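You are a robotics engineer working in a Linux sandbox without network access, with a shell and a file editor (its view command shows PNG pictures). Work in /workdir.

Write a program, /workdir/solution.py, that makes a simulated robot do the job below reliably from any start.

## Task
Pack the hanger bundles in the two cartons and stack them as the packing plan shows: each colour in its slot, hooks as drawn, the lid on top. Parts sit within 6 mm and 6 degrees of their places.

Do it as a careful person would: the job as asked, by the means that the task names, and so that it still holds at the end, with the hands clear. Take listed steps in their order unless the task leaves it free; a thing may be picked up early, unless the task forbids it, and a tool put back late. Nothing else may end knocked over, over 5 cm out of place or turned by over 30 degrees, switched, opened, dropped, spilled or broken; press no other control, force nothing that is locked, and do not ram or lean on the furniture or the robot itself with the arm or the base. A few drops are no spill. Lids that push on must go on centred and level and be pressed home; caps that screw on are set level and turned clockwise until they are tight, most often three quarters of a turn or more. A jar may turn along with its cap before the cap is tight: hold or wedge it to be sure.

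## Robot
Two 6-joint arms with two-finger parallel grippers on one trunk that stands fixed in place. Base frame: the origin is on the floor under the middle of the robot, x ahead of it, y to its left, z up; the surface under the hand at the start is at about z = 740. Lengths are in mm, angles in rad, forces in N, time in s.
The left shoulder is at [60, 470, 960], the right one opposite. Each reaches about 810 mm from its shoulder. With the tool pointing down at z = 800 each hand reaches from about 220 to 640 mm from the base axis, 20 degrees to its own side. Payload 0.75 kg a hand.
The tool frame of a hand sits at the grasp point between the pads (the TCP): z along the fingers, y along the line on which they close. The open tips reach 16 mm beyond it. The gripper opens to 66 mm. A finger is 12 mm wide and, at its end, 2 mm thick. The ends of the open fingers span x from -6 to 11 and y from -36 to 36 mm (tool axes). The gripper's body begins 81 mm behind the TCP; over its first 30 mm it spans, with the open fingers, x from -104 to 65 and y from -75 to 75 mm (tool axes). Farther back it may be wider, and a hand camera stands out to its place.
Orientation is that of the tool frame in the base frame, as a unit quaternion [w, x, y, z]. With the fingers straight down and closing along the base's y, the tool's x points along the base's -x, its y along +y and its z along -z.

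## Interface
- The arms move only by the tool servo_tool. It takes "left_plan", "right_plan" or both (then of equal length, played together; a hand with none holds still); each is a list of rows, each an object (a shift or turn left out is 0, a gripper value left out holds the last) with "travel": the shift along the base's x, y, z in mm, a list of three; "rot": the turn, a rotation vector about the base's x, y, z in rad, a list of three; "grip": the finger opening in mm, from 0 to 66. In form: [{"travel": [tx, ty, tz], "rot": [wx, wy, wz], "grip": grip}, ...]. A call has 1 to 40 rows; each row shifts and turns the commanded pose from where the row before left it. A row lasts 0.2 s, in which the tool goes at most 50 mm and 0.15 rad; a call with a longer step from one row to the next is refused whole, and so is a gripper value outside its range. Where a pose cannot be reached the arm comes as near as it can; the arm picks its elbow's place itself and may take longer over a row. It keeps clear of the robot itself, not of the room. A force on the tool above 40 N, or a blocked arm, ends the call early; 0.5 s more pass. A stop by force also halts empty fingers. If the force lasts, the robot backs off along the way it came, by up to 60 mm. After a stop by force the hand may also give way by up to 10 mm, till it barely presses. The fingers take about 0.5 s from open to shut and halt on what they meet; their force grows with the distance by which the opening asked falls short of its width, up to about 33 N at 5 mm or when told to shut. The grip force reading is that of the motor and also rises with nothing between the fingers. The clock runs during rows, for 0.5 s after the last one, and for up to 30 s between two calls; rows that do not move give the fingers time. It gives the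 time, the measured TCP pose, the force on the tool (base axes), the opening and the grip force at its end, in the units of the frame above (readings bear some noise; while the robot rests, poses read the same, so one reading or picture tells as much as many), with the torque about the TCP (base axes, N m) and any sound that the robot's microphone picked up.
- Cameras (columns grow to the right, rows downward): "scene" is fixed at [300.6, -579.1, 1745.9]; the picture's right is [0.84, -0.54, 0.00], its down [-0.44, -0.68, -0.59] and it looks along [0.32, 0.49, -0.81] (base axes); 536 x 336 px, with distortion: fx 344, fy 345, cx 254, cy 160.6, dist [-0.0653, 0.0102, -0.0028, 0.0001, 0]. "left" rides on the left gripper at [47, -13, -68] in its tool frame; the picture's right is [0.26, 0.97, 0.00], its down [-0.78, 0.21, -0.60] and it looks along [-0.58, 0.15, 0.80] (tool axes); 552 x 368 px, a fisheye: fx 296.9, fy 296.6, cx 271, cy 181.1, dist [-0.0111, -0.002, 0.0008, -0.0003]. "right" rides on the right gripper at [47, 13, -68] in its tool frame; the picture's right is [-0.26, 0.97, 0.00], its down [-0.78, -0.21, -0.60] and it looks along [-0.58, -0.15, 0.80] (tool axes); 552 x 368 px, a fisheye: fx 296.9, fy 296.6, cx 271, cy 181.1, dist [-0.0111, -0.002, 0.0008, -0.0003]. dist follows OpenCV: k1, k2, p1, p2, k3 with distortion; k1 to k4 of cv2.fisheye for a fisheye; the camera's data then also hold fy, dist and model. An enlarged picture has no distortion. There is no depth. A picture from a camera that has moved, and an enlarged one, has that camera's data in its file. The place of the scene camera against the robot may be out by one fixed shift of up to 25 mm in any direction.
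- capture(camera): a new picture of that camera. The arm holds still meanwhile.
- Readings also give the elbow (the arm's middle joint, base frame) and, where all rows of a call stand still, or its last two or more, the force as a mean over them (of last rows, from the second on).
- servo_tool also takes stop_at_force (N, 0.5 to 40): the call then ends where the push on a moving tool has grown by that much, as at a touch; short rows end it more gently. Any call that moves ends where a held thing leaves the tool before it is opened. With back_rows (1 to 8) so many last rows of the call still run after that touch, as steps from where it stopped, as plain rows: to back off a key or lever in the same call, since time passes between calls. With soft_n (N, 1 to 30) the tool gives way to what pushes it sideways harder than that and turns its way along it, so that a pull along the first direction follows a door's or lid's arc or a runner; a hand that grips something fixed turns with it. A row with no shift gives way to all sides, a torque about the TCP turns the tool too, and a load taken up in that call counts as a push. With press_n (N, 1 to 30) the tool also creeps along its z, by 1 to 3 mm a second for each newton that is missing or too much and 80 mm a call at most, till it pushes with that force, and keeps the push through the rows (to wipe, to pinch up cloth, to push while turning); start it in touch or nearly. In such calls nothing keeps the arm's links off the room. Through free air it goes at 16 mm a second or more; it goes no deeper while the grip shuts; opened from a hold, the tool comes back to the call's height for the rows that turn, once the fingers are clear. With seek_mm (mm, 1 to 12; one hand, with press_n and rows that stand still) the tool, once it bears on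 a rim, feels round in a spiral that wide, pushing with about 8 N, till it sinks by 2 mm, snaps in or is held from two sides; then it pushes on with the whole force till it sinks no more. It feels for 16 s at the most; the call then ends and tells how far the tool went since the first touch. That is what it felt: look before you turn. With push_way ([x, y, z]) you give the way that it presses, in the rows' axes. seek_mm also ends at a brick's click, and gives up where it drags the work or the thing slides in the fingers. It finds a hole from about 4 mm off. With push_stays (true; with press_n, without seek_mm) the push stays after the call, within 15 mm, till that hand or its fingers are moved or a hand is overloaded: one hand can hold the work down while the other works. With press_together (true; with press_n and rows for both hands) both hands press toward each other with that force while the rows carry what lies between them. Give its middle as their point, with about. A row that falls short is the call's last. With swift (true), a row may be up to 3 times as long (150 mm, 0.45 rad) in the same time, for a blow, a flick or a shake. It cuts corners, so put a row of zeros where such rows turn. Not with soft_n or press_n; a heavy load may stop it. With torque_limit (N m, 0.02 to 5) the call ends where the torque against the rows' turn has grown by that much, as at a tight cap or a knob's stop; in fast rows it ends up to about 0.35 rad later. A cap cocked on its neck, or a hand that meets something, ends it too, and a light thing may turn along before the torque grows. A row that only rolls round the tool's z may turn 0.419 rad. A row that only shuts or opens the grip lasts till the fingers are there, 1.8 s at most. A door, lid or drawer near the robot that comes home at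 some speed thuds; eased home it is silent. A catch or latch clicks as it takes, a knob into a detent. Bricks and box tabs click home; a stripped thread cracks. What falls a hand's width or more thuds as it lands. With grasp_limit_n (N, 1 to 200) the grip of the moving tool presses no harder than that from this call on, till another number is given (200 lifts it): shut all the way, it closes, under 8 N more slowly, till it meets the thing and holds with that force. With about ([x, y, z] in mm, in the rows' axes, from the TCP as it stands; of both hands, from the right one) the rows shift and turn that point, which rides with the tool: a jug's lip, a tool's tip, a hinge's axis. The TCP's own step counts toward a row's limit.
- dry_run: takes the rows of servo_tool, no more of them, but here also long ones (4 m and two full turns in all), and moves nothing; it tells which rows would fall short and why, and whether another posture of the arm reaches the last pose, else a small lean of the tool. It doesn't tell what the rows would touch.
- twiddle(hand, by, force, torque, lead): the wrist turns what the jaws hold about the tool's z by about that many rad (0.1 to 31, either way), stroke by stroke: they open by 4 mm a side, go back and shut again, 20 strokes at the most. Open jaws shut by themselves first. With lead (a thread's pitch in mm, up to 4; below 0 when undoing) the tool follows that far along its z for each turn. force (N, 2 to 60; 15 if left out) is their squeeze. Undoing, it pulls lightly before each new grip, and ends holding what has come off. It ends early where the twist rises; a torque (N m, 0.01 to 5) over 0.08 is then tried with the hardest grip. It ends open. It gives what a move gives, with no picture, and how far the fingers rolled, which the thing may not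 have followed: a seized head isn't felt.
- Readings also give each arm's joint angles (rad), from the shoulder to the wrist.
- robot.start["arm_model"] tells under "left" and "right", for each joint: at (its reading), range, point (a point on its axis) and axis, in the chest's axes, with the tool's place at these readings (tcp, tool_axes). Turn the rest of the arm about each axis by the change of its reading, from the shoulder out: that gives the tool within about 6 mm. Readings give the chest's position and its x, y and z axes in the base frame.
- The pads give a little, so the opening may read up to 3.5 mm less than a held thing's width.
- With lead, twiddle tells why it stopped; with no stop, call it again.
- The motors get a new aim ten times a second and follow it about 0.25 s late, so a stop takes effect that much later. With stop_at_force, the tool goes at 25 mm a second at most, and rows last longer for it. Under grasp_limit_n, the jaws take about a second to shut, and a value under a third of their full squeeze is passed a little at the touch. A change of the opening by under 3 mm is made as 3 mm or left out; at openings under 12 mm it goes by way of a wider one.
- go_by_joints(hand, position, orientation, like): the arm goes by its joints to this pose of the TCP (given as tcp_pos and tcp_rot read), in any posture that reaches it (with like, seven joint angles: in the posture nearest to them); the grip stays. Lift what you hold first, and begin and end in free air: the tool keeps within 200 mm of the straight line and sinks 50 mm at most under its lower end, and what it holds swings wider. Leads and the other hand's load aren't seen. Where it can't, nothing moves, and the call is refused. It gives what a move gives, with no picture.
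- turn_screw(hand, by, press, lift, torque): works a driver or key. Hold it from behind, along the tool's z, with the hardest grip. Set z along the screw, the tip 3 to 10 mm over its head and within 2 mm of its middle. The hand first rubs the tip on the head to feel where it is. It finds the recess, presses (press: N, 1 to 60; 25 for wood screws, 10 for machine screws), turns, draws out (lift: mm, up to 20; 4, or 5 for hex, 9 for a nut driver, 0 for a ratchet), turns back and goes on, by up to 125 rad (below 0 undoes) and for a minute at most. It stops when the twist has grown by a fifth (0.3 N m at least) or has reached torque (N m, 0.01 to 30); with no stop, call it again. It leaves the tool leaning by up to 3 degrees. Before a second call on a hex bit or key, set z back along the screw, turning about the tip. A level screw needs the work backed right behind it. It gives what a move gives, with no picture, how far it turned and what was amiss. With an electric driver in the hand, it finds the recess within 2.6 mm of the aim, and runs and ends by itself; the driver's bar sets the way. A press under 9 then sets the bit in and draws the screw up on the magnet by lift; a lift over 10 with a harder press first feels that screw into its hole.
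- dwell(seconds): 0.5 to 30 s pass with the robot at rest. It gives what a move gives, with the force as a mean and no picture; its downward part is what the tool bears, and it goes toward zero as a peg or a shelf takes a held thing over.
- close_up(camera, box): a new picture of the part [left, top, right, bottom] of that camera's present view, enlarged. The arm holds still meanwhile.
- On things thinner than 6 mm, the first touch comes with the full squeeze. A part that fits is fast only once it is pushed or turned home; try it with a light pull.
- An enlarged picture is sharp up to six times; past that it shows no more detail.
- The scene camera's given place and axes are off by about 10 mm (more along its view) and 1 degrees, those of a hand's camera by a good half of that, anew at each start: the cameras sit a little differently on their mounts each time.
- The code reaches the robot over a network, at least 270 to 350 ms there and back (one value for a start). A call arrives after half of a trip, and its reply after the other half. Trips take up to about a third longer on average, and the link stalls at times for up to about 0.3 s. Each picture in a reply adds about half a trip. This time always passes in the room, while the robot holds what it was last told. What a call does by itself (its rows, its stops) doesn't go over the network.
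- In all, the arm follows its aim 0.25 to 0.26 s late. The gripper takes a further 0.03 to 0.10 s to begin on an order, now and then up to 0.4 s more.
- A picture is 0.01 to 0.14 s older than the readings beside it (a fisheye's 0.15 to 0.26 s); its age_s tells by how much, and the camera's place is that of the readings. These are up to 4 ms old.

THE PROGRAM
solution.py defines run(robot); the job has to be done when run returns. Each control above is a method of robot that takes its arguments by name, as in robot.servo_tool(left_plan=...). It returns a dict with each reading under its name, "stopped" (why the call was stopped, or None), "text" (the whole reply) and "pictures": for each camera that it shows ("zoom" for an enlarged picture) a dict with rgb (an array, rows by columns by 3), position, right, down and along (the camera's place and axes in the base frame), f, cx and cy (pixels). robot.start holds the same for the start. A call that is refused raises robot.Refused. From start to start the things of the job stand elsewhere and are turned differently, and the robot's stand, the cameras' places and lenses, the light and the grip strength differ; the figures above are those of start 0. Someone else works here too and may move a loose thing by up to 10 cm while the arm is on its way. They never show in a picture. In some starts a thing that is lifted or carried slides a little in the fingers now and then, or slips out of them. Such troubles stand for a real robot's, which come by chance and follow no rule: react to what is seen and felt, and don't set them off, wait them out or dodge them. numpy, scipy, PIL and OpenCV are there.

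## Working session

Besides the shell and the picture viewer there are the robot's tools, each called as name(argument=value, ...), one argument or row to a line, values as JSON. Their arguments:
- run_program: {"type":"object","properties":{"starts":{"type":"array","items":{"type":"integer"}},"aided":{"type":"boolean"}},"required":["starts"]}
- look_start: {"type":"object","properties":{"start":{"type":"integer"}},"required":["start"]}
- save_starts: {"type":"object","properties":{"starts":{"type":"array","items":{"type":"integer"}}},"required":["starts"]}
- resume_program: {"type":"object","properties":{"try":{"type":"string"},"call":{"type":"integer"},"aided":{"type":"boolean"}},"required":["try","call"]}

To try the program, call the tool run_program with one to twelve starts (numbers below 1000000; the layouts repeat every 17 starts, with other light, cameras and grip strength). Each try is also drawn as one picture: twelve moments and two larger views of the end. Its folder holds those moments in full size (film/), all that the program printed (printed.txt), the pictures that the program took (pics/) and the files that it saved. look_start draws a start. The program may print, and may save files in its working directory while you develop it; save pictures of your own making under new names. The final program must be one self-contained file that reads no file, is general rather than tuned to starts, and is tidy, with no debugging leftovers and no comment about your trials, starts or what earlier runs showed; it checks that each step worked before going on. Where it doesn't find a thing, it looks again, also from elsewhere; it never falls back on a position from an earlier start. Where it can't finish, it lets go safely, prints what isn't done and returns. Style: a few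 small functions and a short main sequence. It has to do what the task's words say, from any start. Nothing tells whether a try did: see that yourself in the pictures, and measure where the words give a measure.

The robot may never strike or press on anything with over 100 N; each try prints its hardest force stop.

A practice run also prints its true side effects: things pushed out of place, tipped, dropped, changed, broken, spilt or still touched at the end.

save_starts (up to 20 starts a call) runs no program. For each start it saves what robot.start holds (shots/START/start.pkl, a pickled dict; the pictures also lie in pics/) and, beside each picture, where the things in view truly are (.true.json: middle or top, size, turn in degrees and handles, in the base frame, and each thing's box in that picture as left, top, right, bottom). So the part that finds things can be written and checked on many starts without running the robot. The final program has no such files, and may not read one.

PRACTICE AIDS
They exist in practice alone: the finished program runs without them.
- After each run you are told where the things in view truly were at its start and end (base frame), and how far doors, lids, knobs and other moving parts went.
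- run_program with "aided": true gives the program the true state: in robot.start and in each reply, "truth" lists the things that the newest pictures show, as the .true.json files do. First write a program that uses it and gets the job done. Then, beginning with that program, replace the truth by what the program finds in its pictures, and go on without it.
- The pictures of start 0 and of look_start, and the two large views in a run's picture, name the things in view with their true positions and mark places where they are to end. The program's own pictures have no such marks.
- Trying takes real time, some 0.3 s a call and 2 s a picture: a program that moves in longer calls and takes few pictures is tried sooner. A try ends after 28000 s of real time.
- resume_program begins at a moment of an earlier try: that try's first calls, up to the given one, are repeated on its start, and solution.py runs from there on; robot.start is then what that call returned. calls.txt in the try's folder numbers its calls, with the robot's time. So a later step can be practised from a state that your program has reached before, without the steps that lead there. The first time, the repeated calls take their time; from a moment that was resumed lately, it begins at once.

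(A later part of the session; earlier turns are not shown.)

View /workdir/v/a1.png

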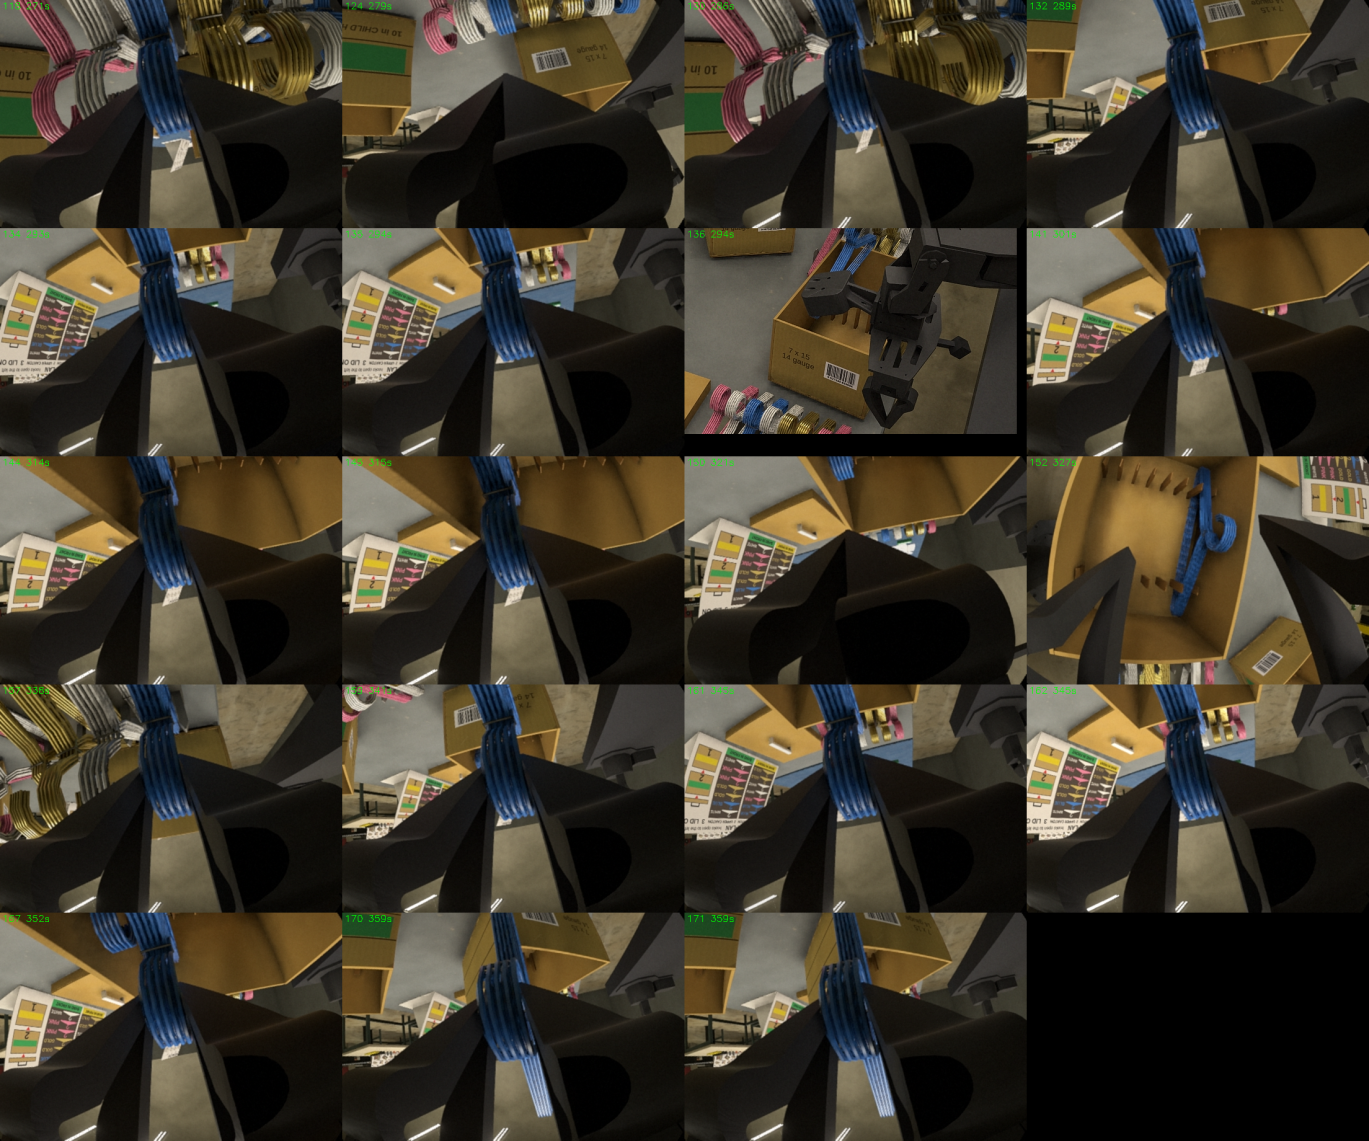

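View /workdir/v/a2.png

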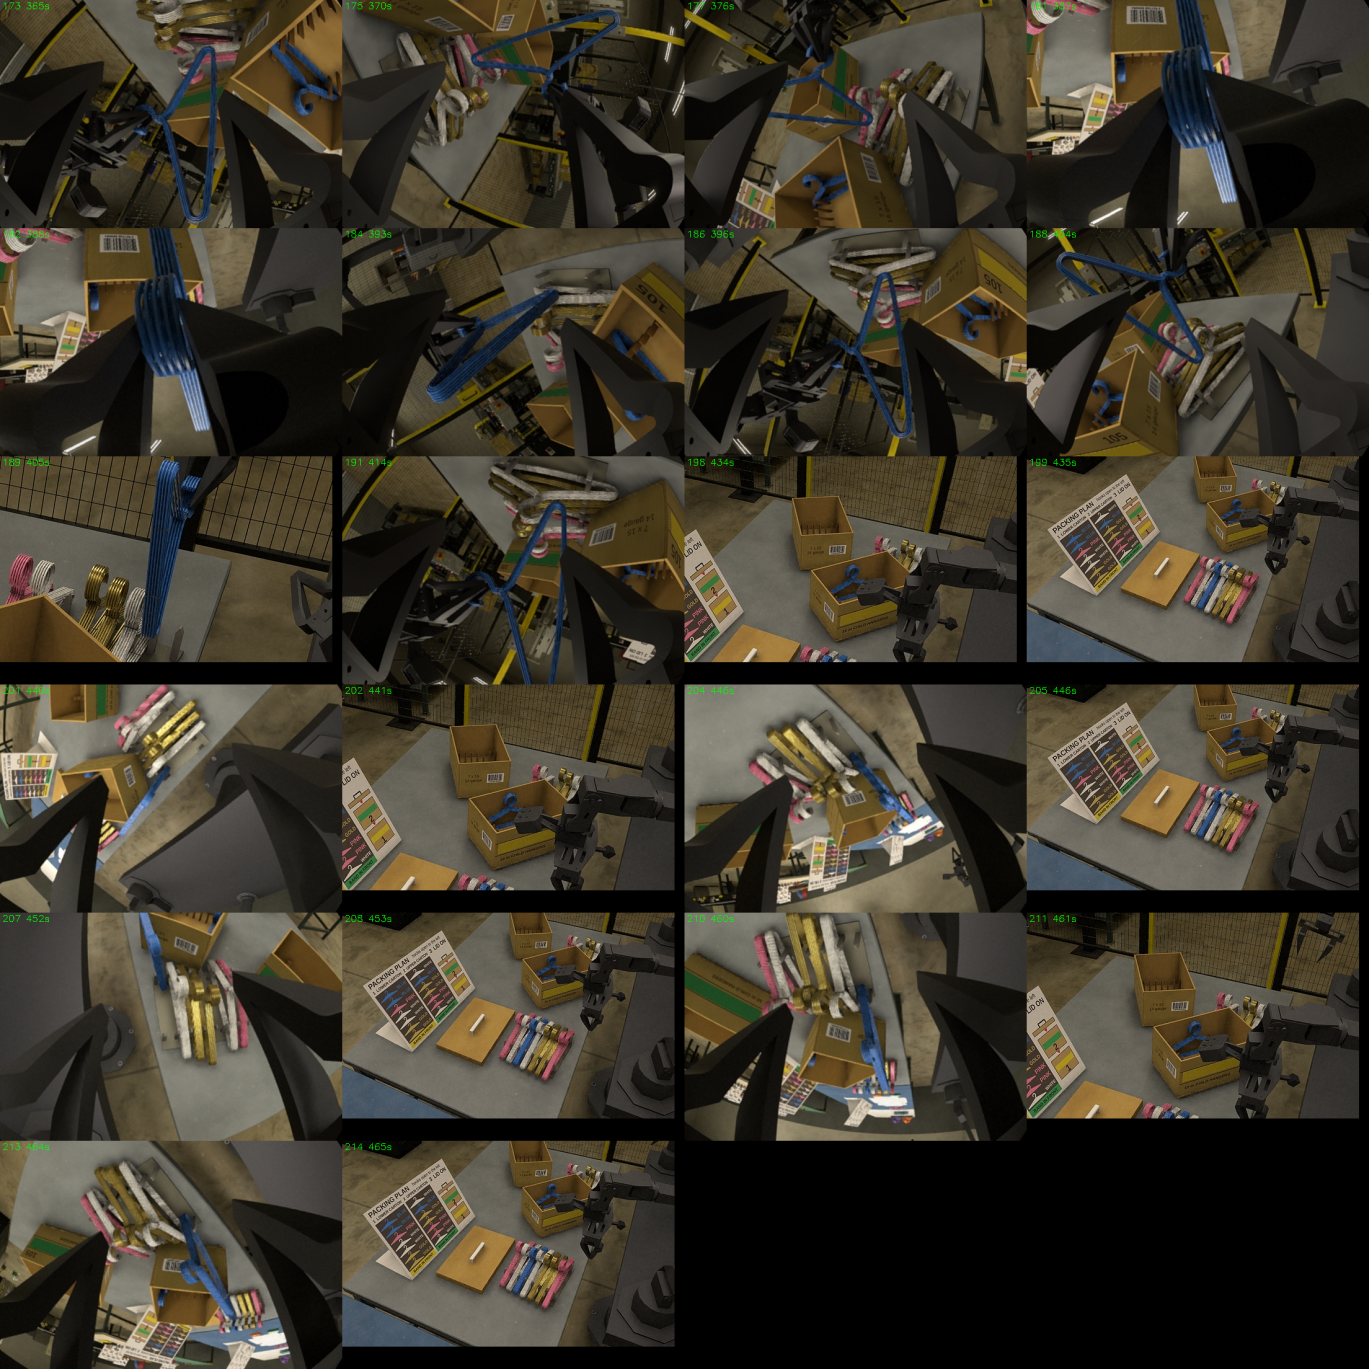

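```bash
cd /workdir; cat src/20_arm.py; cat src/60_planning.py
```

```text
# ---------------------------------------------------------------------- arms

LINK_AXES = (X, Y, Z, RX, RY, RZ, RY, X, Z, RY, Z, RZ, RY, RZ, Z)
LINK_DOUBT = np.array([6, 6, 6, *np.full(2, .4 * DEG), *np.full(2, .6 * DEG), .5, .7, .6 * DEG, .7,
                       *np.full(3, 2.5 * DEG), .3])
JOINTS = [5, 6, 9, 11, 12, 13]
LOWEST = np.array([-170, -95, 32, -170, 17, -170]) * DEG
HIGHEST = np.array([170, 66, 160, 170, 120, 170]) * DEG
MASSES = ((1, 6, (40, 0, 204), .79), (2, 9, (0, 0, 105), .32), (3, 9, (0, 0, 252), .41),
          (4, 12, (0, 0, 47), .115), (5, 14, (-12, 0, -107), .85))  # joint, link, place, kg
SOFTNESS = np.array([0, .2, .09, .5, .4, .5]) * DEG / 1000  # rad per N mm
UPPER_ARM = [box((-35, 75), (-45, 45), (-30, 330))]
FOREARM = [box((-28, 28), (-40, 40), (-30, 320))]
HAND = [box((-30, 30), (-35, 35), (-215, -111)), box((-25, 25), (-75, 75), (-111, -81)),
        box((25, 65), (-25, 25), (-111, -81)), box((38, 58), (-25, 25), (-81, -66)),
        box((-104, -25), (-25, 25), (-135, -83))]
FINGERS = [box((-6, 11), (-22, 22), (-5, 16)), box((-15, 17), (-33, 33), (-30, -5)),
           box((-23, 25), (-44, 44), (-81, -30))]


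class Arm:
    """One arm: its calibrated kinematics and moves that make up for sag and friction."""
    jitter = spread(.4, .4, .4, .07, .07, .07)  # of its camera from one move to the next

    def __init__(self, robot, name):
        self.robot, self.name, self.other = robot, name, None
        self.side = 1 if name == 'left' else -1
        self.links = np.array([60, 470 * self.side, 960, 0, 0, 0, 0, 59.55, 300, 0, 300, 0, 0, 0, 199.75])
        self.error = np.zeros(21)  # of the 15 links and of the camera's mount
        self.doubt = np.diag(np.r_[LINK_DOUBT, 6, 5, 6, np.full(3, .4 * DEG)] ** -2.)
        self.read(robot.start)
        self.aim = self.q - self.sag(self.q)
        self.stated_mount = inv(self.tool()) @ stated_pose(robot.start['pictures'][name])

    def frames(self, q, true=True):
        values = np.zeros(np.shape(q)[:-1] + (15,)) + self.links + self.error[:15] * true
        values[..., JOINTS] += q
        frames = [np.eye(4)]
        for k, axis in enumerate(LINK_AXES):
            frames.append(frames[-1] @ move(axis, values[..., k]))
        return np.stack(frames[1:], -3)

    def tool(self, q=None, true=True):
        return self.frames(self.q if q is None else q, true)[..., -1, :, :]

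    def pose(self):
        return self.tool()

    def boxes(self):
        frames = self.frames(self.q)
        return np.vstack([frames[6] @ UPPER_ARM, frames[9] @ FOREARM, frames[14] @ (HAND + FINGERS)])

    def mount(self):
        return self.stated_mount @ exp(self.error[15:])

    def camera(self, q):
        """The camera's pose, and the twists by which each error moves it."""
        frames = self.frames(q)
        camera = frames[..., -1, :, :] @ self.mount()
        twists = np.swapaxes(adjoint(frames), -1, -2)[..., range(15), LINK_AXES, :]
        return camera, np.concatenate([np.swapaxes(twists, -1, -2), adjoint(camera)], -1)

    def solve(self, T, true=True):
        """Joint angles for tool poses."""
        v = self.links + self.error[:15] * true
        T = inv(pose(*v[:3]) @ move(RX, v[3]) @ move(RY, v[4])) @ T
        wrist = T[..., :3, 3] - v[14] * T[..., :3, 2]
        upper, crank, fore = np.hypot(v[7], v[8]), np.arctan2(v[7], v[8]), v[10]
        bend = np.arccos(np.clip((norm(wrist) ** 2 - upper ** 2 - fore ** 2) / (2 * upper * fore), -1, 1))
        waist = np.arctan2(wrist[..., 1], wrist[..., 0])
        shoulder = (np.arctan2(norm(wrist[..., :2]), wrist[..., 2]) - crank
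                    - np.arctan2(fore * np.sin(bend), upper + fore * np.cos(bend)))
        M = move(RY, -shoulder - bend - crank) @ move(RZ, -waist) @ T
        q = np.stack([waist, shoulder, bend + crank, np.arctan2(M[..., 1, 2], M[..., 0, 2]),
                      np.arccos(np.clip(M[..., 2, 2], -1, 1)), np.arctan2(M[..., 2, 1], -M[..., 2, 0])], -1)
        return wrap(q - v[JOINTS])

    def sag(self, q):
        """How far the arm's weight turns each joint."""
        frames, torque = self.frames(q, False), np.zeros(np.shape(q))
        for last, link, place, mass in MASSES:
            centre = apply(frames[..., link, :, :], [place])[..., 0, :]
            for j, k in enumerate(JOINTS[:last + 1]):
                moment = np.cross(centre - frames[..., k, :3, 3], [0, 0, -9.81 * mass])
                torque[..., j] += (moment * frames[..., k, :3, LINK_AXES[k] - RX]).sum(-1)
        return torque * SOFTNESS

    def read(self, reply):
        turn = Rotation.from_quat(np.roll(reply[self.name + '_tcp_rot'], -1)).as_matrix()
        self.q = self.solve(frame(reply[self.name + '_tcp_pos'], turn), False)
        self.width = reply[self.name + '_width']

    def play(self, rows, **options):
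        for i in range(0, len(rows), 40):
            reply = self.robot.servo_tool(**{self.name + '_plan': rows[i:i + 40]}, **options)
            self.read(reply)
            self.other.read(reply)
            if reply['stopped']:
                self.aim = self.q - self.sag(self.q)
                return reply['stopped']

    def follow(self, path, speed=42, grip=None, rest=0):
        """Go through joint waypoints at about that many mm a row."""
        path = self.paced(np.vstack([self.q, path]), speed)
        sag = self.sag(path)
        friction = np.array([.14, .3, .42, .12, .21, .18]) * DEG + np.outer(.58 * abs(sag[:, 1]), np.eye(6)[1])
        lead, aims = self.aim - path[0] + sag[0], [self.aim]
        for i in range(1, len(path)):
            lead = np.clip(lead + 6 * (path[i] - path[i - 1]), -friction[i], friction[i])
            aims.append(path[i] - sag[i] + lead)
        tools = self.tool(np.array(aims), False)
        rows = []
        for A, B in zip(tools, tools[1:]):
            travel, turn = B[:3, 3] - A[:3, 3], log(B @ inv(A))[3:]
            parts = int(max(norm(travel) / 49.5, norm(turn) / .148)) + 1
            rows += [{'travel': (travel / parts).tolist(), 'rot': (turn / parts).tolist()}] * parts
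        if grip is not None:
            rows[0] = dict(rows[0], grip=float(grip))
        stopped = self.play(rows + [{}] * rest)
        if stopped:
            raise Trouble(f'the {self.name} arm was stopped: {stopped}')
        self.aim = aims[-1] + .7 * (self.q - path[-1])

    def paced(self, path, speed):
        """One waypoint a row, slower at the start, at corners, at full stretch and at the end."""
        parts = 2 + int(abs(np.diff(path, axis=0)).max() / .03)
        fine = np.vstack([np.linspace(a, b, parts) for a, b in zip(path, path[1:])])
        tools = self.tool(fine)
        steps = log(inv(tools[:-1]) @ tools[1:])
        cost = np.maximum(np.maximum(norm(steps[:, :3]), 310 * norm(steps[:, 3:])),
                          220 * abs(np.diff(fine, axis=0)).max(1))
        cost *= np.interp(fine[1:, 2], [.55, 1.1], [2.2, 1])
        ways = np.diff(path, axis=0) / (norm(np.diff(path, axis=0))[:, None] + 1e-9)
        cost[parts - 1::parts] += speed * np.minimum(norm(np.diff(ways, axis=0)), 1)
        way = np.r_[0, np.cumsum(cost + 1e-9)]
        count = int(way[-1] / speed + 1.8) + (way[-1] > 2 * speed)
        pace = np.minimum(np.minimum(np.arange(count), np.arange(count)[::-1]) + .7, 2)
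        marks = np.r_[0, np.cumsum(pace)] * way[-1] / pace.sum()
        return np.array([np.interp(marks, way, joint) for joint in fine.T]).T

    def go(self, *tools, speed=25, **options):
        """Go straight from one tool pose to the next."""
        path = self.solve(np.vstack([between(A, B)[1:] for A, B in zip((self.tool(), *tools), tools)]))
        if not within_reach(path, 6 * DEG).all():
            raise Trouble(f'the {self.name} arm cannot reach')
        self.follow(path, speed, **options)

    def settle(self, T, slack, hold=np.eye(4), points=((0, 0, 0),)):
        """Correct until points in a frame on the tool are within that many mm, along its axes, of their places."""
        for _ in range(5):
            if (abs(apply(inv(T @ hold) @ self.tool() @ hold, points) - points) < slack).all():
                return
            self.go(T)

    def grip(self, width, **options):
        self.play([{'grip': float(width)}], **options)


def within_reach(q, spare=0):
    return ((q > LOWEST - spare) & (q < HIGHEST + spare / 2)).all(-1)


def strain(q):
    """Grows towards the joints' limits."""
    room = np.minimum(q - LOWEST, HIGHEST - q) / (np.array([20, 15, 22, 25, 20, 25]) * DEG)
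    return np.where(within_reach(q), 2 * (np.clip(1 - room, 0, 1) ** 2).sum(-1), np.inf)


def stated_pose(picture):
    return frame(picture['position'], np.array([picture['right'], picture['down'], picture['along']]).T)


# ------------------------------------------------------------------ planning

FIXED = [box((-400, 1300), (-1200, 1200), (0, TABLE)), box((-400, 185), (-650, 650), (0, 835)),
         box((-400, -40), (-150, 150), (0, 1600)), box((-40, 135), (400, 540), (0, 1010)),
         box((-40, 135), (-540, -400), (0, 1010))]
UNKNOWN = box((200, 1000), (-650, 650), (TABLE, 900))
BODY_POINTS = surface(FOREARM, 45), surface(HAND, 28), surface(FINGERS, 28)
JOINT_MM = np.array([450, 450, 350, 130, 190, 110])
MARGIN, STEP_COST = 15, 3
DROP = 38  # a bundle this far over its seat is between the teeth, with the fingers above its neighbours
OVER_HOOK = 143  # the fingertips shut this far over a seat miss a bundle that sits in it
SET_DOWN = spread(3, 3, .6, .15, .15, 1.5)


class Thing:
    """Something that rides on a base: a place of its own, an arm or another thing."""

    def __init__(self, name, shape, base=None, offset=np.eye(4), colour=None):
        self.name, self.shape, self.base, self.offset, self.colour = name, shape, base, offset, colour
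        self.misses, self.fallen = 0, False

    def pose(self):
        return self.base.pose() @ self.offset

    def centre(self):
        return (self.pose() @ self.shape.hull[0])[:3, 3]

    def model(self, T=np.eye(4)):
        return self.shape.placed(T, COLOURS.get(self.colour, LIGHT))

    def rest_on(self, base, T):
        self.base, self.offset = base, inv(base.pose()) @ T

    def rides(self, *others):
        return self in others or isinstance(self.base, Thing) and self.base.rides(*others)


class Station:
    """Where a thing rests on a base, how far above that it is let go and is just clear, and where it comes in."""

    def __init__(self, base, rest=np.eye(4), drop=0, hover=12, aside=0):
        self.base, self.rest, self.aside = base, rest, aside
        self.ways = raised(rest, [drop, hover, hover]) @ move(Y, [0, 0, aside])

    def poses(self):
        return self.base.pose() @ self.ways


def on_table(x, y, yaw):
    return Station(Place(pose(x, y, TABLE, yaw), SET_DOWN))


def on_carton(carton, height, yaw=0):
    return Station(carton, pose(z=height, yaw=yaw), -1, CARTON_HIGH - height + 5)


def in_carton(carton, slot, entry):
    rest = pose(0, (3 - slot) * SLOT_PITCH, FLOOR)
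    return Station(carton, rest, DROP, TOOTH_TIPS - FLOOR + 9, (slot - entry) * SLOT_PITCH)


def in_rack(rack, slot, turn):
    return Station(rack, slot @ move(RZ, turn), 4, RACK_TIPS - RACK_FLOOR + 9)


def body_points(arm, q):
    """Points on the forearm, the hand and the fingers."""
    frames = arm.frames(q)
    return [apply(frames[..., link, :, :], points) for link, points in zip((9, 14, 14), BODY_POINTS)]


def reach_costs(arms, shape, ways, grasps):
    """Strain of each arm and grasp over the poses of stations."""
    tools = ways[..., None, :, :] @ grasps
    tools = np.concatenate([tools, tools[..., :1, :, :, :] @ shape.back], -4)
    return np.concatenate([strain(arm.solve(tools)).max(-2) for arm in arms], -1)


def route(arm, start, goal, obstacles, load=None, hold=np.eye(4), rounds=1):
    """Joint waypoints around the obstacles that keep a load upright, or None."""
    def clearance(q):
        points = body_points(arm, q) + ([apply(arm.tool(q) @ hold, load.points)] if load else [])
        return gaps(np.concatenate(points, -2), obstacles).min(-1)

    def allowed(q):
        near_ends = norm((q[:, None] - ends) * JOINT_MM) / 5 + end_gaps - 3
        level = (arm.tool(q) @ hold)[:, 2, 2] > (least_level if load else -2)
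        return level & (clearance(q) > np.minimum(near_ends.min(1), MARGIN))

    ends = np.array([start, goal])
    end_gaps, least_level = clearance(ends), min(.92, (arm.tool(start) @ hold)[2, 2] - .02)
    for width in (0,) + (50, 90, 140) * rounds:
        count = 3 * width
        T = arm.tool(start + np.clip(RANDOM.uniform(-.2, 1.2, (count, 1)), 0, 1) * (goal - start)) @ hold
        shift = RANDOM.normal([0, 0, width], width, (count, 3))
        T[:, :3, :3] = pose(yaw=RANDOM.normal(0, width / 150, count) + (yaw_of(T) if load else 0))[:, :3, :3] @ (
            np.eye(3) if load else T[:, :3, :3])
        T[:, :3, 3] += shift
        nodes = arm.solve(T @ inv(hold))
        nodes = nodes[within_reach(nodes)]
        path = shortest_way(np.vstack([ends, nodes[allowed(nodes)]]), allowed)
        if path is not None:
            return path


def shortest_way(nodes, allowed):
    """From node 0 to node 1 by straight joint moves, each checked only when it is wanted."""
    lengths, checked = norm((nodes[:, None] - nodes) * JOINT_MM) + 40, set()
    for _ in range(150):
        after = dijkstra(lengths, indices=1, return_predecessors=True)[1]
        if after[0] < 0:
            return None
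        way = [0]
        while way[-1] != 1:
            i, j = way[-1], after[way[-1]]
            if (i, j) not in checked and not allowed(np.linspace(nodes[i], nodes[j], int(lengths[i, j] / 16))).all():
                lengths[i, j] = lengths[j, i] = np.inf
                break
            checked.add((i, j))
            way.append(j)
        else:
            return nodes[way[1:]]


class Planner:
    """Chooses grasps, ways and places for the arms among the things."""

    def __init__(self, arms):
        self.arms, self.stock, self.missing, self.table = arms, [], [], None
        arms[0].other, arms[1].other = arms[::-1]

    @property
    def things(self):
        return [thing for thing in self.stock if not thing.rides(*self.missing)]

    def hulls(self, *without):
        """Boxes around the things, and around where the missing ones may be."""
        known = [thing.pose() @ thing.shape.hull for thing in self.things if not thing.rides(*without)]
        vague = [t.pose() @ grown(t.shape.hull[0], (100, 100, 0)) if t.base else UNKNOWN for t in self.missing]
        return np.vstack([FIXED, *known, np.reshape(vague, (-1, 4, 4))])

    def obstacles(self, arm, *without):
        return np.vstack([self.hulls(*without), arm.other.boxes()])

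    def room(self, thing, spots):
        """How clear of the others and how far inside the known table a thing would stand at (x, y, yaw)."""
        foot = surface(thing.shape.hull[:1] @ np.diag([1, 1, 1e-3, 1]), 48)
        foot = np.unique(foot[abs(apply(inv(thing.shape.hull[0]), foot)).max(1) > .99] * [1, 1, 0], axis=0)
        points = apply(pose(spots[:, 0], spots[:, 1], TABLE + 25, spots[:, 2]), foot)
        inside = np.minimum(points[..., :2] - self.table[0], self.table[1] - points[..., :2]).min((1, 2))
        return gaps(points, self.hulls(thing)).min(1), inside

    def stops(self, thing):
        """Free places on the table or in the racks at which a thing can be taken anew."""
        if thing.shape is BUNDLE:
            racks = [rack for rack in self.things if rack.shape is RACK]
            slots = [in_rack(rack, slot, turn) for rack in racks for slot in RACK_SLOTS for turn in TURNS]
            taken = np.array([t.pose() @ BUNDLE.hull[0] for t in self.things if t.shape is BUNDLE and t is not thing])
            return [slot for slot in slots if gaps(apply(slot.poses()[0], BUNDLE.feet), taken).min() > 10]
        spots, best = RANDOM.uniform([*self.table[0], -np.pi], [*self.table[1], np.pi], (900, 3)), np.full(900, -np.inf)
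        for step in np.geomspace(40, 3, 30):
            tried = RANDOM.normal(spots, [step, step, step / 150])
            room = np.minimum(*(self.room(thing, tried) - np.c_[[MARGIN, -10]]))
            better = (room > best) & (best < 0)
            spots[better], best[better] = tried[better], room[better]
        x, y, z = thing.pose()[:3, 3]
        return [on_table(*spot) for spot in [*spots[best > 0][:250]] + [(x, y, yaw_of(thing.pose()))] * int(z < TABLE + 5)]

    def stack_spot(self, lower, upper, lid, tiers):
        """The (x, y, yaw) at which the stack is easiest to build."""
        spots = np.mgrid[self.table[0, 0] + 60:740:22, -450:450:15, -np.pi:np.pi:np.pi / 12].reshape(3, -1).T
        for step in (1, .4, .15):
            clear, inside = self.room(lower, spots)
            usable = (clear > 7) & (inside > -40)
            spots, costs = spots[usable], ((25 - clear) / 14) ** 2 + (np.minimum(inside, 0) / 22) ** 2
            costs = costs[usable] + sum(self.tier_costs(spots, NESTED * i, bundles) for i, bundles in enumerate(tiers))
            costs += self.top_costs(spots, CARTON_HIGH, upper) + self.top_costs(spots, NESTED + CARTON_HIGH, lid)
            if not np.isfinite(costs).any():
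                raise Trouble('no place for the stack')
            best = spots[np.argsort(costs)[:10]]
            spots = np.vstack([best, best.repeat(40, 0) + RANDOM.normal(0, step * np.array([12, 10, .1]), (400, 3))])
        return best[0]

    def tier_costs(self, spots, height, bundles):
        ways = pose(0, [[-3 * SLOT_PITCH], [3 * SLOT_PITCH]], [TOOTH_TIPS + 8, CARTON_HIGH + MARGIN + 3])
        tools = pose(spots[:, 0], spots[:, 1], TABLE + height, spots[:, 2])[:, None, None] @ ways
        costs = np.concatenate([strain(arm.solve(tools[..., None, :, :] @ BUNDLE.grasps)) for arm in self.arms], -1)
        put = np.maximum(costs[:, :, 0].max(1), costs[:, :, 1].min(1)) + np.tile(BUNDLE.effort, 2)
        ways = np.array([self.open_way(bundle, Station(bundle)).poses() for bundle in bundles])
        take, turned = (reach_costs(self.arms, BUNDLE, ways @ move(RZ, turn), BUNDLE.grasps) for turn in (0, np.pi))
        by_a_stop = STEP_COST + (put + np.minimum(take, turned).min(0)).min(1)
        return np.minimum((put + take[:, None]).min(2), by_a_stop).mean(0)

    def top_costs(self, spots, height, thing):
        """High where a thing would have to change hands on its way to the stack."""
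        tools = pose(spots[:, 0], spots[:, 1], TABLE + height, spots[:, 2])[:, None] @ np.unique(thing.shape.squared, axis=0)
        takes = thing.pose() @ thing.shape.grasps
        costs = [strain(arm.solve(tools)).min(1) + strain(arm.solve(takes)).min() for arm in self.arms]
        return np.minimum(np.min(costs, 0), 2 * STEP_COST)

    def open_way(self, thing, station):
        """Raise a station's last pose until the thing is above all low things near it."""
        others = self.hulls(thing)
        others = others[others[:, 2, 3] + abs(others[:, 2, :3]).sum(1) < (station.base.pose() @ station.rest)[2, 3] + 145]
        for _ in range(40):
            T = station.poses()[2]
            if T[2, 3] > TABLE + 2 * MARGIN and gaps(apply(T, thing.shape.points), others).min() > MARGIN + 1:
                break
            station.ways[2] = raised(station.ways[2], 4)
        return station

    def fits(self, arm, thing, grasp, station):
        """Whether the arm has room to hold a thing at a station and to come and go."""
        ways = station.poses()
        q = arm.solve(np.vstack([ways @ grasp, [ways[0] @ grasp @ thing.shape.back]]))
        forearm, hand, fingers = body_points(arm, q)
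        others = self.hulls(thing)
        return (abs(np.diff(q[[3, 0, 1, 2]], axis=0)).max() < 1.2
                and gaps(np.hstack([forearm, hand]), others).min() > 2
                and gaps(hand[0], ways[0] @ thing.shape.hull).min() > 2
                and (thing.shape is BUNDLE or gaps(fingers, others).min() > 2))

    def first_move(self, thing, goals, stops):
        """The first arm and grasp, and all stations, of the moves that bring a thing to a goal; or None."""
        shape, stations = thing.shape, [self.open_way(thing, s) for s in (Station(thing), *goals, *stops)]
        holds = [(arm, grasp) for arm in self.arms for grasp in shape.grasps]
        ways = np.array([station.poses() for station in stations])
        costs = reach_costs(self.arms, shape, ways, shape.grasps)
        costs[1:] = np.maximum(costs[1:], reach_costs(self.arms, shape, ways[1:], shape.squared))
        detours = norm(ways[:, 0, :2, 3] - ways[0, 0, :2, 3]) / 800 + [abs(station.aside) / 80 for station in stations]
        costs, checked = costs + detours[:, None], set()
        while chain := cheapest_chain(costs, np.tile(shape.effort, 2) + STEP_COST, len(goals)):
            for s, g in chain:
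                if (s, g) not in checked and not self.fits(holds[g][0], thing, holds[g][1], stations[s]):
                    costs[s, g] = np.inf
                    break
                checked.add((s, g))
            else:
                s, g = chain[1]
                arm, grasp = holds[g]
                if route(arm, *arm.solve(ways[[0, s], 2] @ grasp), self.hulls(thing), shape, inv(grasp)) is not None:
                    return arm, grasp, [stations[0]] + [stations[s] for s, g in chain[1::2]]
                costs[0, g] = np.inf

    def next_move(self, thing, goals, stops):
        """A thing with its first move or, if it has none, a bundle that can clear a slot for it by changing racks."""
        if found := self.first_move(thing, goals, stops):
            return thing, *found
        for other in sorted(self.things, key=lambda other: norm(other.centre())):
            if other.shape is BUNDLE and other.base is thing.base and other is not thing:
                if found := self.first_move(other, [stop for stop in self.stops(other) if stop.base is not thing.base], []):
                    return other, *found
        raise Trouble(f'no way to move the {thing.name}')


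def cheapest_chain(costs, effort, goals):
    """(station, grasp) at both ends of each move from station 0 to one of the goals that follow it."""
    to_go = np.full(len(costs), np.inf)
    to_go[1:goals + 1] = 0
    for _ in range(4):
        holding = (costs + to_go[:, None]).min(0) + effort
        to_go = np.minimum(to_go, (costs + holding).min(1))
    chain, s = [], 0
    while 0 < to_go[s] < np.inf:
        g = np.argmin(costs[s] + holding)
        chain.append((s, g))
        s = np.argmin(costs[:, g] + to_go)
        chain.append((s, g))
    return chain
```

```bash
cd /workdir; cat > probe.py <<'E'
def run(robot):
    s = robot.start
    print(s.get('text', '')[:1500])
    for t in s.get('truth', []):
        if 'blue' in str(t.get('name', t)) or 'yellow' in str(t.get('name', t)):
            print(t)
E
cp probe.py solution.py; cat e6.py; cat src/30_shapes.py
```

```text
import sys; sys.path.insert(0,'/workdir')
exec(open('/workdir/devlog.py').read())
def run(robot):
    s=Logged(robot); p=LoggedPacker(s)
    try: do_job(s,p,[0]*4); s.park(*s.arms); s.say('DONE'); print('done')
    except Exception as e: s.say(f'TROUBLE {traceback.format_exc()}'); print('TROUBLE',e)
    s.r.capture(camera='scene')


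# -------------------------------------------------------------------- shapes

TABLE, TURNS = 740, (0, np.pi)
ORANGE, WARM, LIGHT, BLUE, PINK, YELLOW, GOLD, WHITE, OWN = range(9)  # picture channels
COLOURS = {'blue': BLUE, 'pink': PINK, 'gold': GOLD, 'white': WHITE}
TINTS = {'blue': (.43, .06, -.2), 'pink': (-.24, .33, -.05), 'gold': (-.41, -.16, .34), 'white': (-.07, -.05, .06),
         'yellow': (-.68, -.31, .65), 'green': (.06, -.72, .32)}  # in the channels BLUE, PINK and YELLOW
CARTON_HIGH, NESTED, LID_SEAT = 152, 144, 130  # heights over a carton's foot
FLOOR, TOOTH_TIPS, SLOT_PITCH = 13, 66, 24.4
RACK_FLOOR, RACK_TIPS, RACK_PITCH = 4, 52, 29
RACK_SLOTS = pose(0, np.arange(-3, 4) * RACK_PITCH, RACK_FLOOR)
CARD_LEAN = move(RX, -30 * DEG)
FINGER = np.array([  # z, least x, most x, inner y, outer y of a shut finger
    (16, -1.5, 8.35, 0, 2), (-20, -14.4, 15.7, 3.6, 17.6), (-34, -21, 23, 3.6, 24),
    (-50, -23, 25, 3.6, 29), (-81, -22, 22, 3.6, 29)])


def edge(a, b, inward, channel, bloom=.35, step=6, trim=3, radius=0):
    """Points on a straight edge: place, direction, the side that is higher in a channel, bloom in px, radius."""
    a, b = np.array(a, float), np.array(b, float)
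    along = (b - a) / norm(b - a)
    points = np.linspace(a + trim * along, b - trim * along, max(2, int(norm(b - a) / step)))
    return np.c_[points, np.tile([*along, *inward, channel, bloom, radius], (len(points), 1))]


def outline(half, wide, z, inward, channel, *style):
    """The four edges of a level rectangle; inward gives (towards the middle, up)."""
    edges = []
    for s in (-1, 1):
        edges.append(edge((-half, s * wide, z), (half, s * wide, z), (0, -s * inward[0], inward[1]), channel, *style))
        edges.append(edge((s * half, -wide, z), (s * half, wide, z), (-s * inward[0], 0, inward[1]), channel, *style))
    return edges


def pointing(x, y, z, heading, tilt=0, roll=0):
    """A tool pose that points down, tilted towards a heading; angles in degrees."""
    return pose(x, y, z, heading * DEG) @ move(RY, -tilt * DEG) @ move(RX, roll * DEG) @ np.diag([-1, 1, -1, 1])


def pinch(x, y, z, heading, tilt, depth, roll=0):
    """The tool pose at which the fingertips are that deep beyond a point."""
    return pointing(x, y, z, heading, tilt, roll) @ pose(-3.4, 0, depth - 16)


class Shape:
    """Edges to look for in pictures, boxes that hide them, and a hull to keep clear of."""

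    def __init__(self, edges, boxes=(), hull=(), colours=-1, trust=.62):
        self.trust = trust  # the share of the edges that a view must show
        self.edges, self.boxes, self.hull = np.vstack(edges), np.reshape(boxes, (-1, 4, 4)), np.reshape(hull, (-1, 4, 4))
        self.colours = np.broadcast_to(colours, len(self.boxes))

    def placed(self, T, colour=LIGHT):
        """The shape in a parent frame, with its own colour known."""
        edges = self.edges.copy()
        edges[:, :9] = (edges[:, :9].reshape(-1, 3) @ T[:3, :3].T).reshape(-1, 9)
        edges[:, :3] += T[:3, 3]
        edges[edges[:, 9] == OWN, 9] = colour
        return Shape([edges], T @ self.boxes, T @ self.hull, np.where(self.colours == OWN, colour, self.colours))

    def held_by(self, grasps, thick, openings, back, feet, give, droop):
        """Add (tool pose, effort) pairs, the width when held, the openings on the way in, at the end of it and
        to let go, the run-up, the points that must go in first, and how it gives (tool axes) and droops in the grip."""
        self.grasps, self.effort = (np.array(column) for column in zip(*grasps))
        self.squared, self.thick, self.back, self.give = self.grasps, thick, move(Z, -back), give
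        self.wide, self.snug, self.loose = openings
        self.points, self.feet = surface(self.hull, 26), grid(*[(-half, half) for half in feet], 0)
        self.points[self.points[:, 2] < 1, 2] = -droop
        return self


def joined(shapes):
    return Shape([s.edges for s in shapes], np.vstack([s.boxes for s in shapes]), (), np.hstack([s.colours for s in shapes]))


def carton_shape():
    a, b, h, wall = 137.5, 90.65, CARTON_HIGH, 2.8
    edges = outline(a, b, h, (1, 0), ORANGE, .9) + outline(a - wall, b - wall, h, (-1, 0), ORANGE, .8)
    edges += outline(a, b, 7.5, (0, 1), WARM)
    edges += [edge((s * a, t * b, 7.5), (s * a, t * b, h), (-s, -t, 0), WARM, step=10) for s in (-1, 1) for t in (-1, 1)]
    boxes = [box((-a, a), (s * b, s * (b - wall)), (7.5, h)) for s in (-1, 1)]
    boxes += [box((s * a, s * (a - wall)), (-b, b), (7.5, h)) for s in (-1, 1)]
    grasps = [(pose(yaw=side * np.pi / 2) @ pinch(along, out - 1, h, heading, tilt, 32), (tilt / 35) ** 2 + abs(along) / 35)
              for side, (half, out) in enumerate([(a, b), (b, a)] * 2) for along in (0, half - 48, 48 - half)
              for heading in (0, 180) for tilt in (0, 18, 32, 45, 55)]
    shape = Shape(edges, boxes + [box((-a, a), (-b, b), (7.5, FLOOR))], box((-139, 139), (-92, 92), (0, h)), WARM)
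    return shape.held_by(grasps, 4.3, (30, 30, 26), 65, (a, b), spread(2, .8, 2.5, 2, 2.5, .8), 18)


def lid_shape():
    a, b, h = 145, 98, 25.3
    boxes = [box((-a, a), (-b, b), (0, h)), box((-50, 50), (-7, 7), (h, 50))]
    rolls = (0, 10, -10, 18, -18, 25, -25)
    grasps = [(pinch(0, 0, 50, heading, tilt, 16, roll), (tilt / 40) ** 2 + (roll / 12) ** 2)
              for heading in (0, 180) for tilt in (0, 20, 35, 47) for roll in rolls]
    edges = outline(a, b, h, (1, 0), ORANGE, .1, 4)
    shadow = box((-a, a), (-b, b), (-30, 0))
    shape = Shape(edges, boxes + [shadow], boxes)
    shape.held_by(grasps, 14, (36, 36, 33), 50, (a, b), spread(2, 1, 2.5, 7, 2.5, 1), 10)
    shape.squared = shape.grasps[::len(rolls)].repeat(len(rolls), 0)  # the handle may square up with the pads
    return shape


def bundle_shape():
    half = [(0, 74), (12.7, 65.4), (120.5, 23.3), (126, 15.8), (124.5, 8), (117, 4.2)]
    loop = half + [(-x, z) for x, z in half[::-1]] + [(0, 84.5)]
    hook = [(18.7 * np.cos(a), 106.2 + 18.7 * np.sin(a)) for a in np.linspace(195, -15, 8) * DEG]
    edges, boxes = [], []
    for line in (loop, hook):
        for (x0, z0), (x1, z1) in zip(line, line[1:]):
            T, length = pose(x0, 0, z0) @ move(RY, np.arctan2(z0 - z1, x1 - x0)), np.hypot(x1 - x0, z1 - z0)
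            wires = [edge((0, 5.7 * s + .6 * t, t), (length, 5.7 * s + .6 * t, t), (0, -s, -t), OWN, 0, 6, 2, 2.2)
                     for s in (-1, 1) for t in (-1, 1)]
            edges.append(Shape(wires).placed(T, OWN).edges)
            boxes.append(T @ box((-.5, length + .5), (-7.9, 7.9), (-3.2, 3.2)))
    for x, z, radius, way in ((0, 106.2, 22, 1), (0, 106.2, 22, -1), (116.8, 14.7, 12.5, -1), (-116.8, 14.7, 12.5, 1)):
        edges.append(edge((x, -8, z), (x, 8, z), (way, 0, 0), OWN, 0, 3, 1.2, radius))
    hull = [box((-130, 130), (-8.5, 8.5), (0, 66)), box((-26, 26), (-8.5, 8.5), (66, 127))]
    grasps = [(pinch(0, 0, 105, heading, tilt, 2), (tilt / 35) ** 2 + (tilt / 48) ** 8)
              for heading in (0, 180) for tilt in (0, 10, 20, 28, 35, 41, 46, 51, 56, 61)]
    shape = Shape(edges, boxes, hull, OWN, .35)
    return shape.held_by(grasps, 14.5, (27, 20, 22), 60, (78, 0), spread(2.5, .4, 3.5, 3, 5, .8), 0)


def rack_shape():
    rows = (np.arange(8) - 3.5) * RACK_PITCH
    teeth = [box((x - 6, x + 6), (y - 2, y + 2), (0, RACK_TIPS)) for x in (-78, 78) for y in rows]
    return Shape([np.zeros((0, 12))], teeth, box((-92, 92), (-112, 112), (0, RACK_TIPS)), trust=.33)


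def card_shape():
    def rectangle(left, right, low, high, s):
        return [edge((x, 0, low), (x, 0, high), (t * s, 0, 0), WHITE, 0, 9) for x, t in ((left, 1), (right, -1))] + [
            edge((left, 0, z), (right, 0, z), (0, 0, t * s), WHITE, 0, 9) for z, t in ((low, 1), (high, -1))]

    edges = rectangle(-211, 211, 0, 303, 1) + rectangle(-202, -62.5, 10, 249, -1) + rectangle(-53.5, 86, 10, 249, -1)
    edges += rectangle(103, 196, 32, 98, -1) + rectangle(103, 196, 110, 176, -1)
    sheet = Shape(edges, box((-211, 211), (0, 2), (0, 303)), box((-215, 215), (-2, 110), (0, 305)))
    return sheet.placed(CARD_LEAN)


def fingers_shape(width):
    edges = []
    for s in (-1, 1):
        (z0, lo0, hi0, in0, out0), (z1, lo1, hi1, in1, out1) = FINGER[:2] + np.array([0, 0, 0, 1, 1]) * width / 2
        edges.append(edge((hi0, s * out0, z0), (hi1, s * out1, z1), (1, s, 0), LIGHT, 0, 2))
        edges.append(edge((lo0, s * in0, z0), (lo1, s * in1, z1), (-1, -s, 0), LIGHT, 0, 2))
        edges.append(edge((lo0, s * in0, z0), (hi0, s * in0, z0), (0, -s, 1), LIGHT, 0, 1, 1.5))
    return Shape(edges)


def finger_corners(width, s):
    return np.array([[(x, s * (y + width / 2), z) for x in (lo, hi) for y in (inner, outer)]
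                     for z, lo, hi, inner, outer in FINGER])


CARTON, LID, BUNDLE, RACK, CARD = carton_shape(), lid_shape(), bundle_shape(), rack_shape(), card_shape()
```

resume_program(
  try="032_start142",
  call=168,
  aided=true,
)

```text
start 142: the program ran to its end; ended at 355 s after 0 calls; force stops 1, the hardest at 40 N; side effects: order bundle is still touched; picture: runs/033_start142/film.png
truly, at the start (base frame, mm): yellow banded carton middle [537.0, 116.0, 816.0], turned -14.0 degrees; green banded carton middle [755.0, -236.0, 816.0], turned -59.0 degrees; carton lid middle [705.0, 433.0, 765.0], turned -91.0 degrees; gold hanger bundle middle [409.0, -195.0, 808.0], turned -96.0 degrees; gold hanger bundle middle [427.0, 415.0, 808.0], turned -97.0 degrees; white hanger bundle middle [495.0, -205.0, 808.0], turned -96.0 degrees; white hanger bundle middle [514.0, 404.0, 808.0], turned 83.0 degrees; pink hanger bundle middle [370.0, 422.0, 808.0], turned -97.0 degrees; blue hanger bundle middle [351.0, -189.0, 808.0], turned -96.0 degrees; blue hanger bundle middle [466.0, -202.0, 808.0], turned -96.0 degrees; white hanger bundle middle [456.0, 411.0, 808.0], turned -97.0 degrees; pink hanger bundle middle [524.0, -208.0, 808.0], turned -96.0 degrees; pink hanger bundle middle [543.0, 400.0, 808.0], turned -97.0 degrees; gold hanger bundle middle [399.0, 418.0, 808.0], turned 83.0 degrees; gold hanger bundle middle [438.0, -198.0, 808.0], turned 84.0 degrees; blue hanger bundle middle [485.0, 408.0, 808.0], turned -97.0 degrees
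truly, at the end (base frame, mm): yellow banded carton middle [412.0, 107.0, 816.0], turned -98.0 degrees; green banded carton middle [755.0, -236.0, 816.0], turned -59.0 degrees; carton lid middle [705.0, 433.0, 765.0], turned -91.0 degrees; gold hanger bundle middle [409.0, -195.0, 808.0], turned -96.0 degrees; gold hanger bundle middle [427.0, 415.0, 808.0], turned -97.0 degrees; white hanger bundle middle [495.0, -205.0, 808.0], turned -96.0 degrees; white hanger bundle middle [514.0, 404.0, 808.0], turned 83.0 degrees; pink hanger bundle middle [370.0, 422.0, 808.0], turned -97.0 degrees; blue hanger bundle middle [434.0, 102.0, 876.0], turned -98.0 degrees; blue hanger bundle middle [484.0, 99.0, 817.0], turned -98.0 degrees; white hanger bundle middle [456.0, 411.0, 808.0], turned -97.0 degrees; pink hanger bundle middle [524.0, -208.0, 808.0], turned -96.0 degrees; pink hanger bundle middle [543.0, 400.0, 808.0], turned -97.0 degrees; gold hanger bundle middle [399.0, 418.0, 808.0], turned 83.0 degrees; gold hanger bundle middle [438.0, -198.0, 808.0], turned 84.0 degrees; blue hanger bundle middle [485.0, 408.0, 808.0], turned -97.0 degrees
clock: 354.5
left_tcp_pos: [282.9, 538.1, 1098.9]
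left_tcp_rot: [0.014, -0.02, 0.999, -0.027]
left_force: [0.5, -0.4, -0.5]
left_torque: [0.0, 0.02, 0.01]
left_width: 65.5
left_grasp_force: 0.0
left_joint angles: [-0.347, -0.415, 0.0, 1.854, 0.061, 1.695, -0.302]
left_elbow: [-2.1, 446.9, 1259.0]
right_tcp_pos: [431.9, 101.5, 932.2]
right_tcp_rot: [0.285, -0.611, 0.698, 0.242]
right_force: [-5.1, -3.5, -2.8]
right_torque: [0.03, -0.02, -0.04]
right_width: 13.7
right_grasp_force: 33.2
right_joint angles: [0.89, 0.833, 0.0, 0.878, 0.506, 0.808, -0.784]
right_elbow: [225.1, -266.1, 1118.0]
right joints allow a turn about the tool's z of: [3.84, -2.269]
chest position: [-0.0, -0.1, 960.1]
chest axes: [[1.0, 0.0, 0.0], [0.0, 1.0, 0.0], [0.0, 0.0, 1.0]]
stops so far: 1, the hardest at 40 N
stopped in row 7 (right hand): the force on the tool passed its limit at 40 N (the readings are from after the stop); the commanded pose is now the measured one
{'name': 'yellow banded carton', 'centre': [412.0, 107.0, 816.0], 'size': [278.0, 184.0, 152.0], 'yaw': -98.0, 'tilt': 0, 'foot_top_z': [740.0, 892.0]}
{'name': 'blue hanger bundle', 'centre': [434.0, 102.0, 876.0], 'size': [260.0, 17.0, 127.0], 'yaw': -98.0, 'tilt': 4, 'foot_top_z': [805.0, 948.0]}
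{'name': 'blue hanger bundle', 'centre': [484.0, 99.0, 817.0], 'size': [260.0, 17.0, 127.0], 'yaw': -98.0, 'tilt': 0, 'foot_top_z': [753.0, 880.0]}
{'name': 'blue hanger bundle', 'centre': [485.0, 408.0, 808.0], 'size': [260.0, 17.0, 127.0], 'yaw': -97.0, 'tilt': 0, 'foot_top_z': [744.0, 871.0]}
```

resume_program(
  try="032_start142",
  call=167,
  aided=true,
)

```text
start 142: the program ran to its end; ended at 352 s after 0 calls; force stops 0; side effects: order bundle is still touched; picture: runs/034_start142/film.png
truly, at the start (base frame, mm): yellow banded carton middle [537.0, 116.0, 816.0], turned -14.0 degrees; green banded carton middle [755.0, -236.0, 816.0], turned -59.0 degrees; carton lid middle [705.0, 433.0, 765.0], turned -91.0 degrees; gold hanger bundle middle [409.0, -195.0, 808.0], turned -96.0 degrees; gold hanger bundle middle [427.0, 415.0, 808.0], turned -97.0 degrees; white hanger bundle middle [495.0, -205.0, 808.0], turned -96.0 degrees; white hanger bundle middle [514.0, 404.0, 808.0], turned 83.0 degrees; pink hanger bundle middle [370.0, 422.0, 808.0], turned -97.0 degrees; blue hanger bundle middle [351.0, -189.0, 808.0], turned -96.0 degrees; blue hanger bundle middle [466.0, -202.0, 808.0], turned -96.0 degrees; white hanger bundle middle [456.0, 411.0, 808.0], turned -97.0 degrees; pink hanger bundle middle [524.0, -208.0, 808.0], turned -96.0 degrees; pink hanger bundle middle [543.0, 400.0, 808.0], turned -97.0 degrees; gold hanger bundle middle [399.0, 418.0, 808.0], turned 83.0 degrees; gold hanger bundle middle [438.0, -198.0, 808.0], turned 84.0 degrees; blue hanger bundle middle [485.0, 408.0, 808.0], turned -97.0 degrees
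truly, at the end (base frame, mm): yellow banded carton middle [412.0, 107.0, 816.0], turned -98.0 degrees; green banded carton middle [755.0, -236.0, 816.0], turned -59.0 degrees; carton lid middle [705.0, 433.0, 765.0], turned -91.0 degrees; gold hanger bundle middle [409.0, -195.0, 808.0], turned -96.0 degrees; gold hanger bundle middle [427.0, 415.0, 808.0], turned -97.0 degrees; white hanger bundle middle [495.0, -205.0, 808.0], turned -96.0 degrees; white hanger bundle middle [514.0, 404.0, 808.0], turned 83.0 degrees; pink hanger bundle middle [370.0, 422.0, 808.0], turned -97.0 degrees; blue hanger bundle middle [461.0, 102.0, 879.0], turned -98.0 degrees; blue hanger bundle middle [484.0, 100.0, 817.0], turned -98.0 degrees; white hanger bundle middle [456.0, 411.0, 808.0], turned -97.0 degrees; pink hanger bundle middle [524.0, -208.0, 808.0], turned -96.0 degrees; pink hanger bundle middle [543.0, 400.0, 808.0], turned -97.0 degrees; gold hanger bundle middle [399.0, 418.0, 808.0], turned 83.0 degrees; gold hanger bundle middle [438.0, -198.0, 808.0], turned 84.0 degrees; blue hanger bundle middle [485.0, 408.0, 808.0], turned -97.0 degrees
taken
{'name': 'yellow banded carton', 'centre': [412.0, 107.0, 816.0], 'size': [278.0, 184.0, 152.0], 'yaw': -98.0, 'tilt': 0, 'foot_top_z': [740.0, 892.0]}
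{'name': 'blue hanger bundle', 'centre': [460.0, 102.0, 879.0], 'size': [260.0, 17.0, 127.0], 'yaw': -98.0, 'tilt': 0, 'foot_top_z': [814.0, 943.0]}
{'name': 'blue hanger bundle', 'centre': [484.0, 100.0, 817.0], 'size': [260.0, 17.0, 127.0], 'yaw': -98.0, 'tilt': 0, 'foot_top_z': [753.0, 880.0]}
{'name': 'blue hanger bundle', 'centre': [485.0, 408.0, 808.0], 'size': [260.0, 17.0, 127.0], 'yaw': -97.0, 'tilt': 0, 'foot_top_z': [744.0, 871.0]}
```

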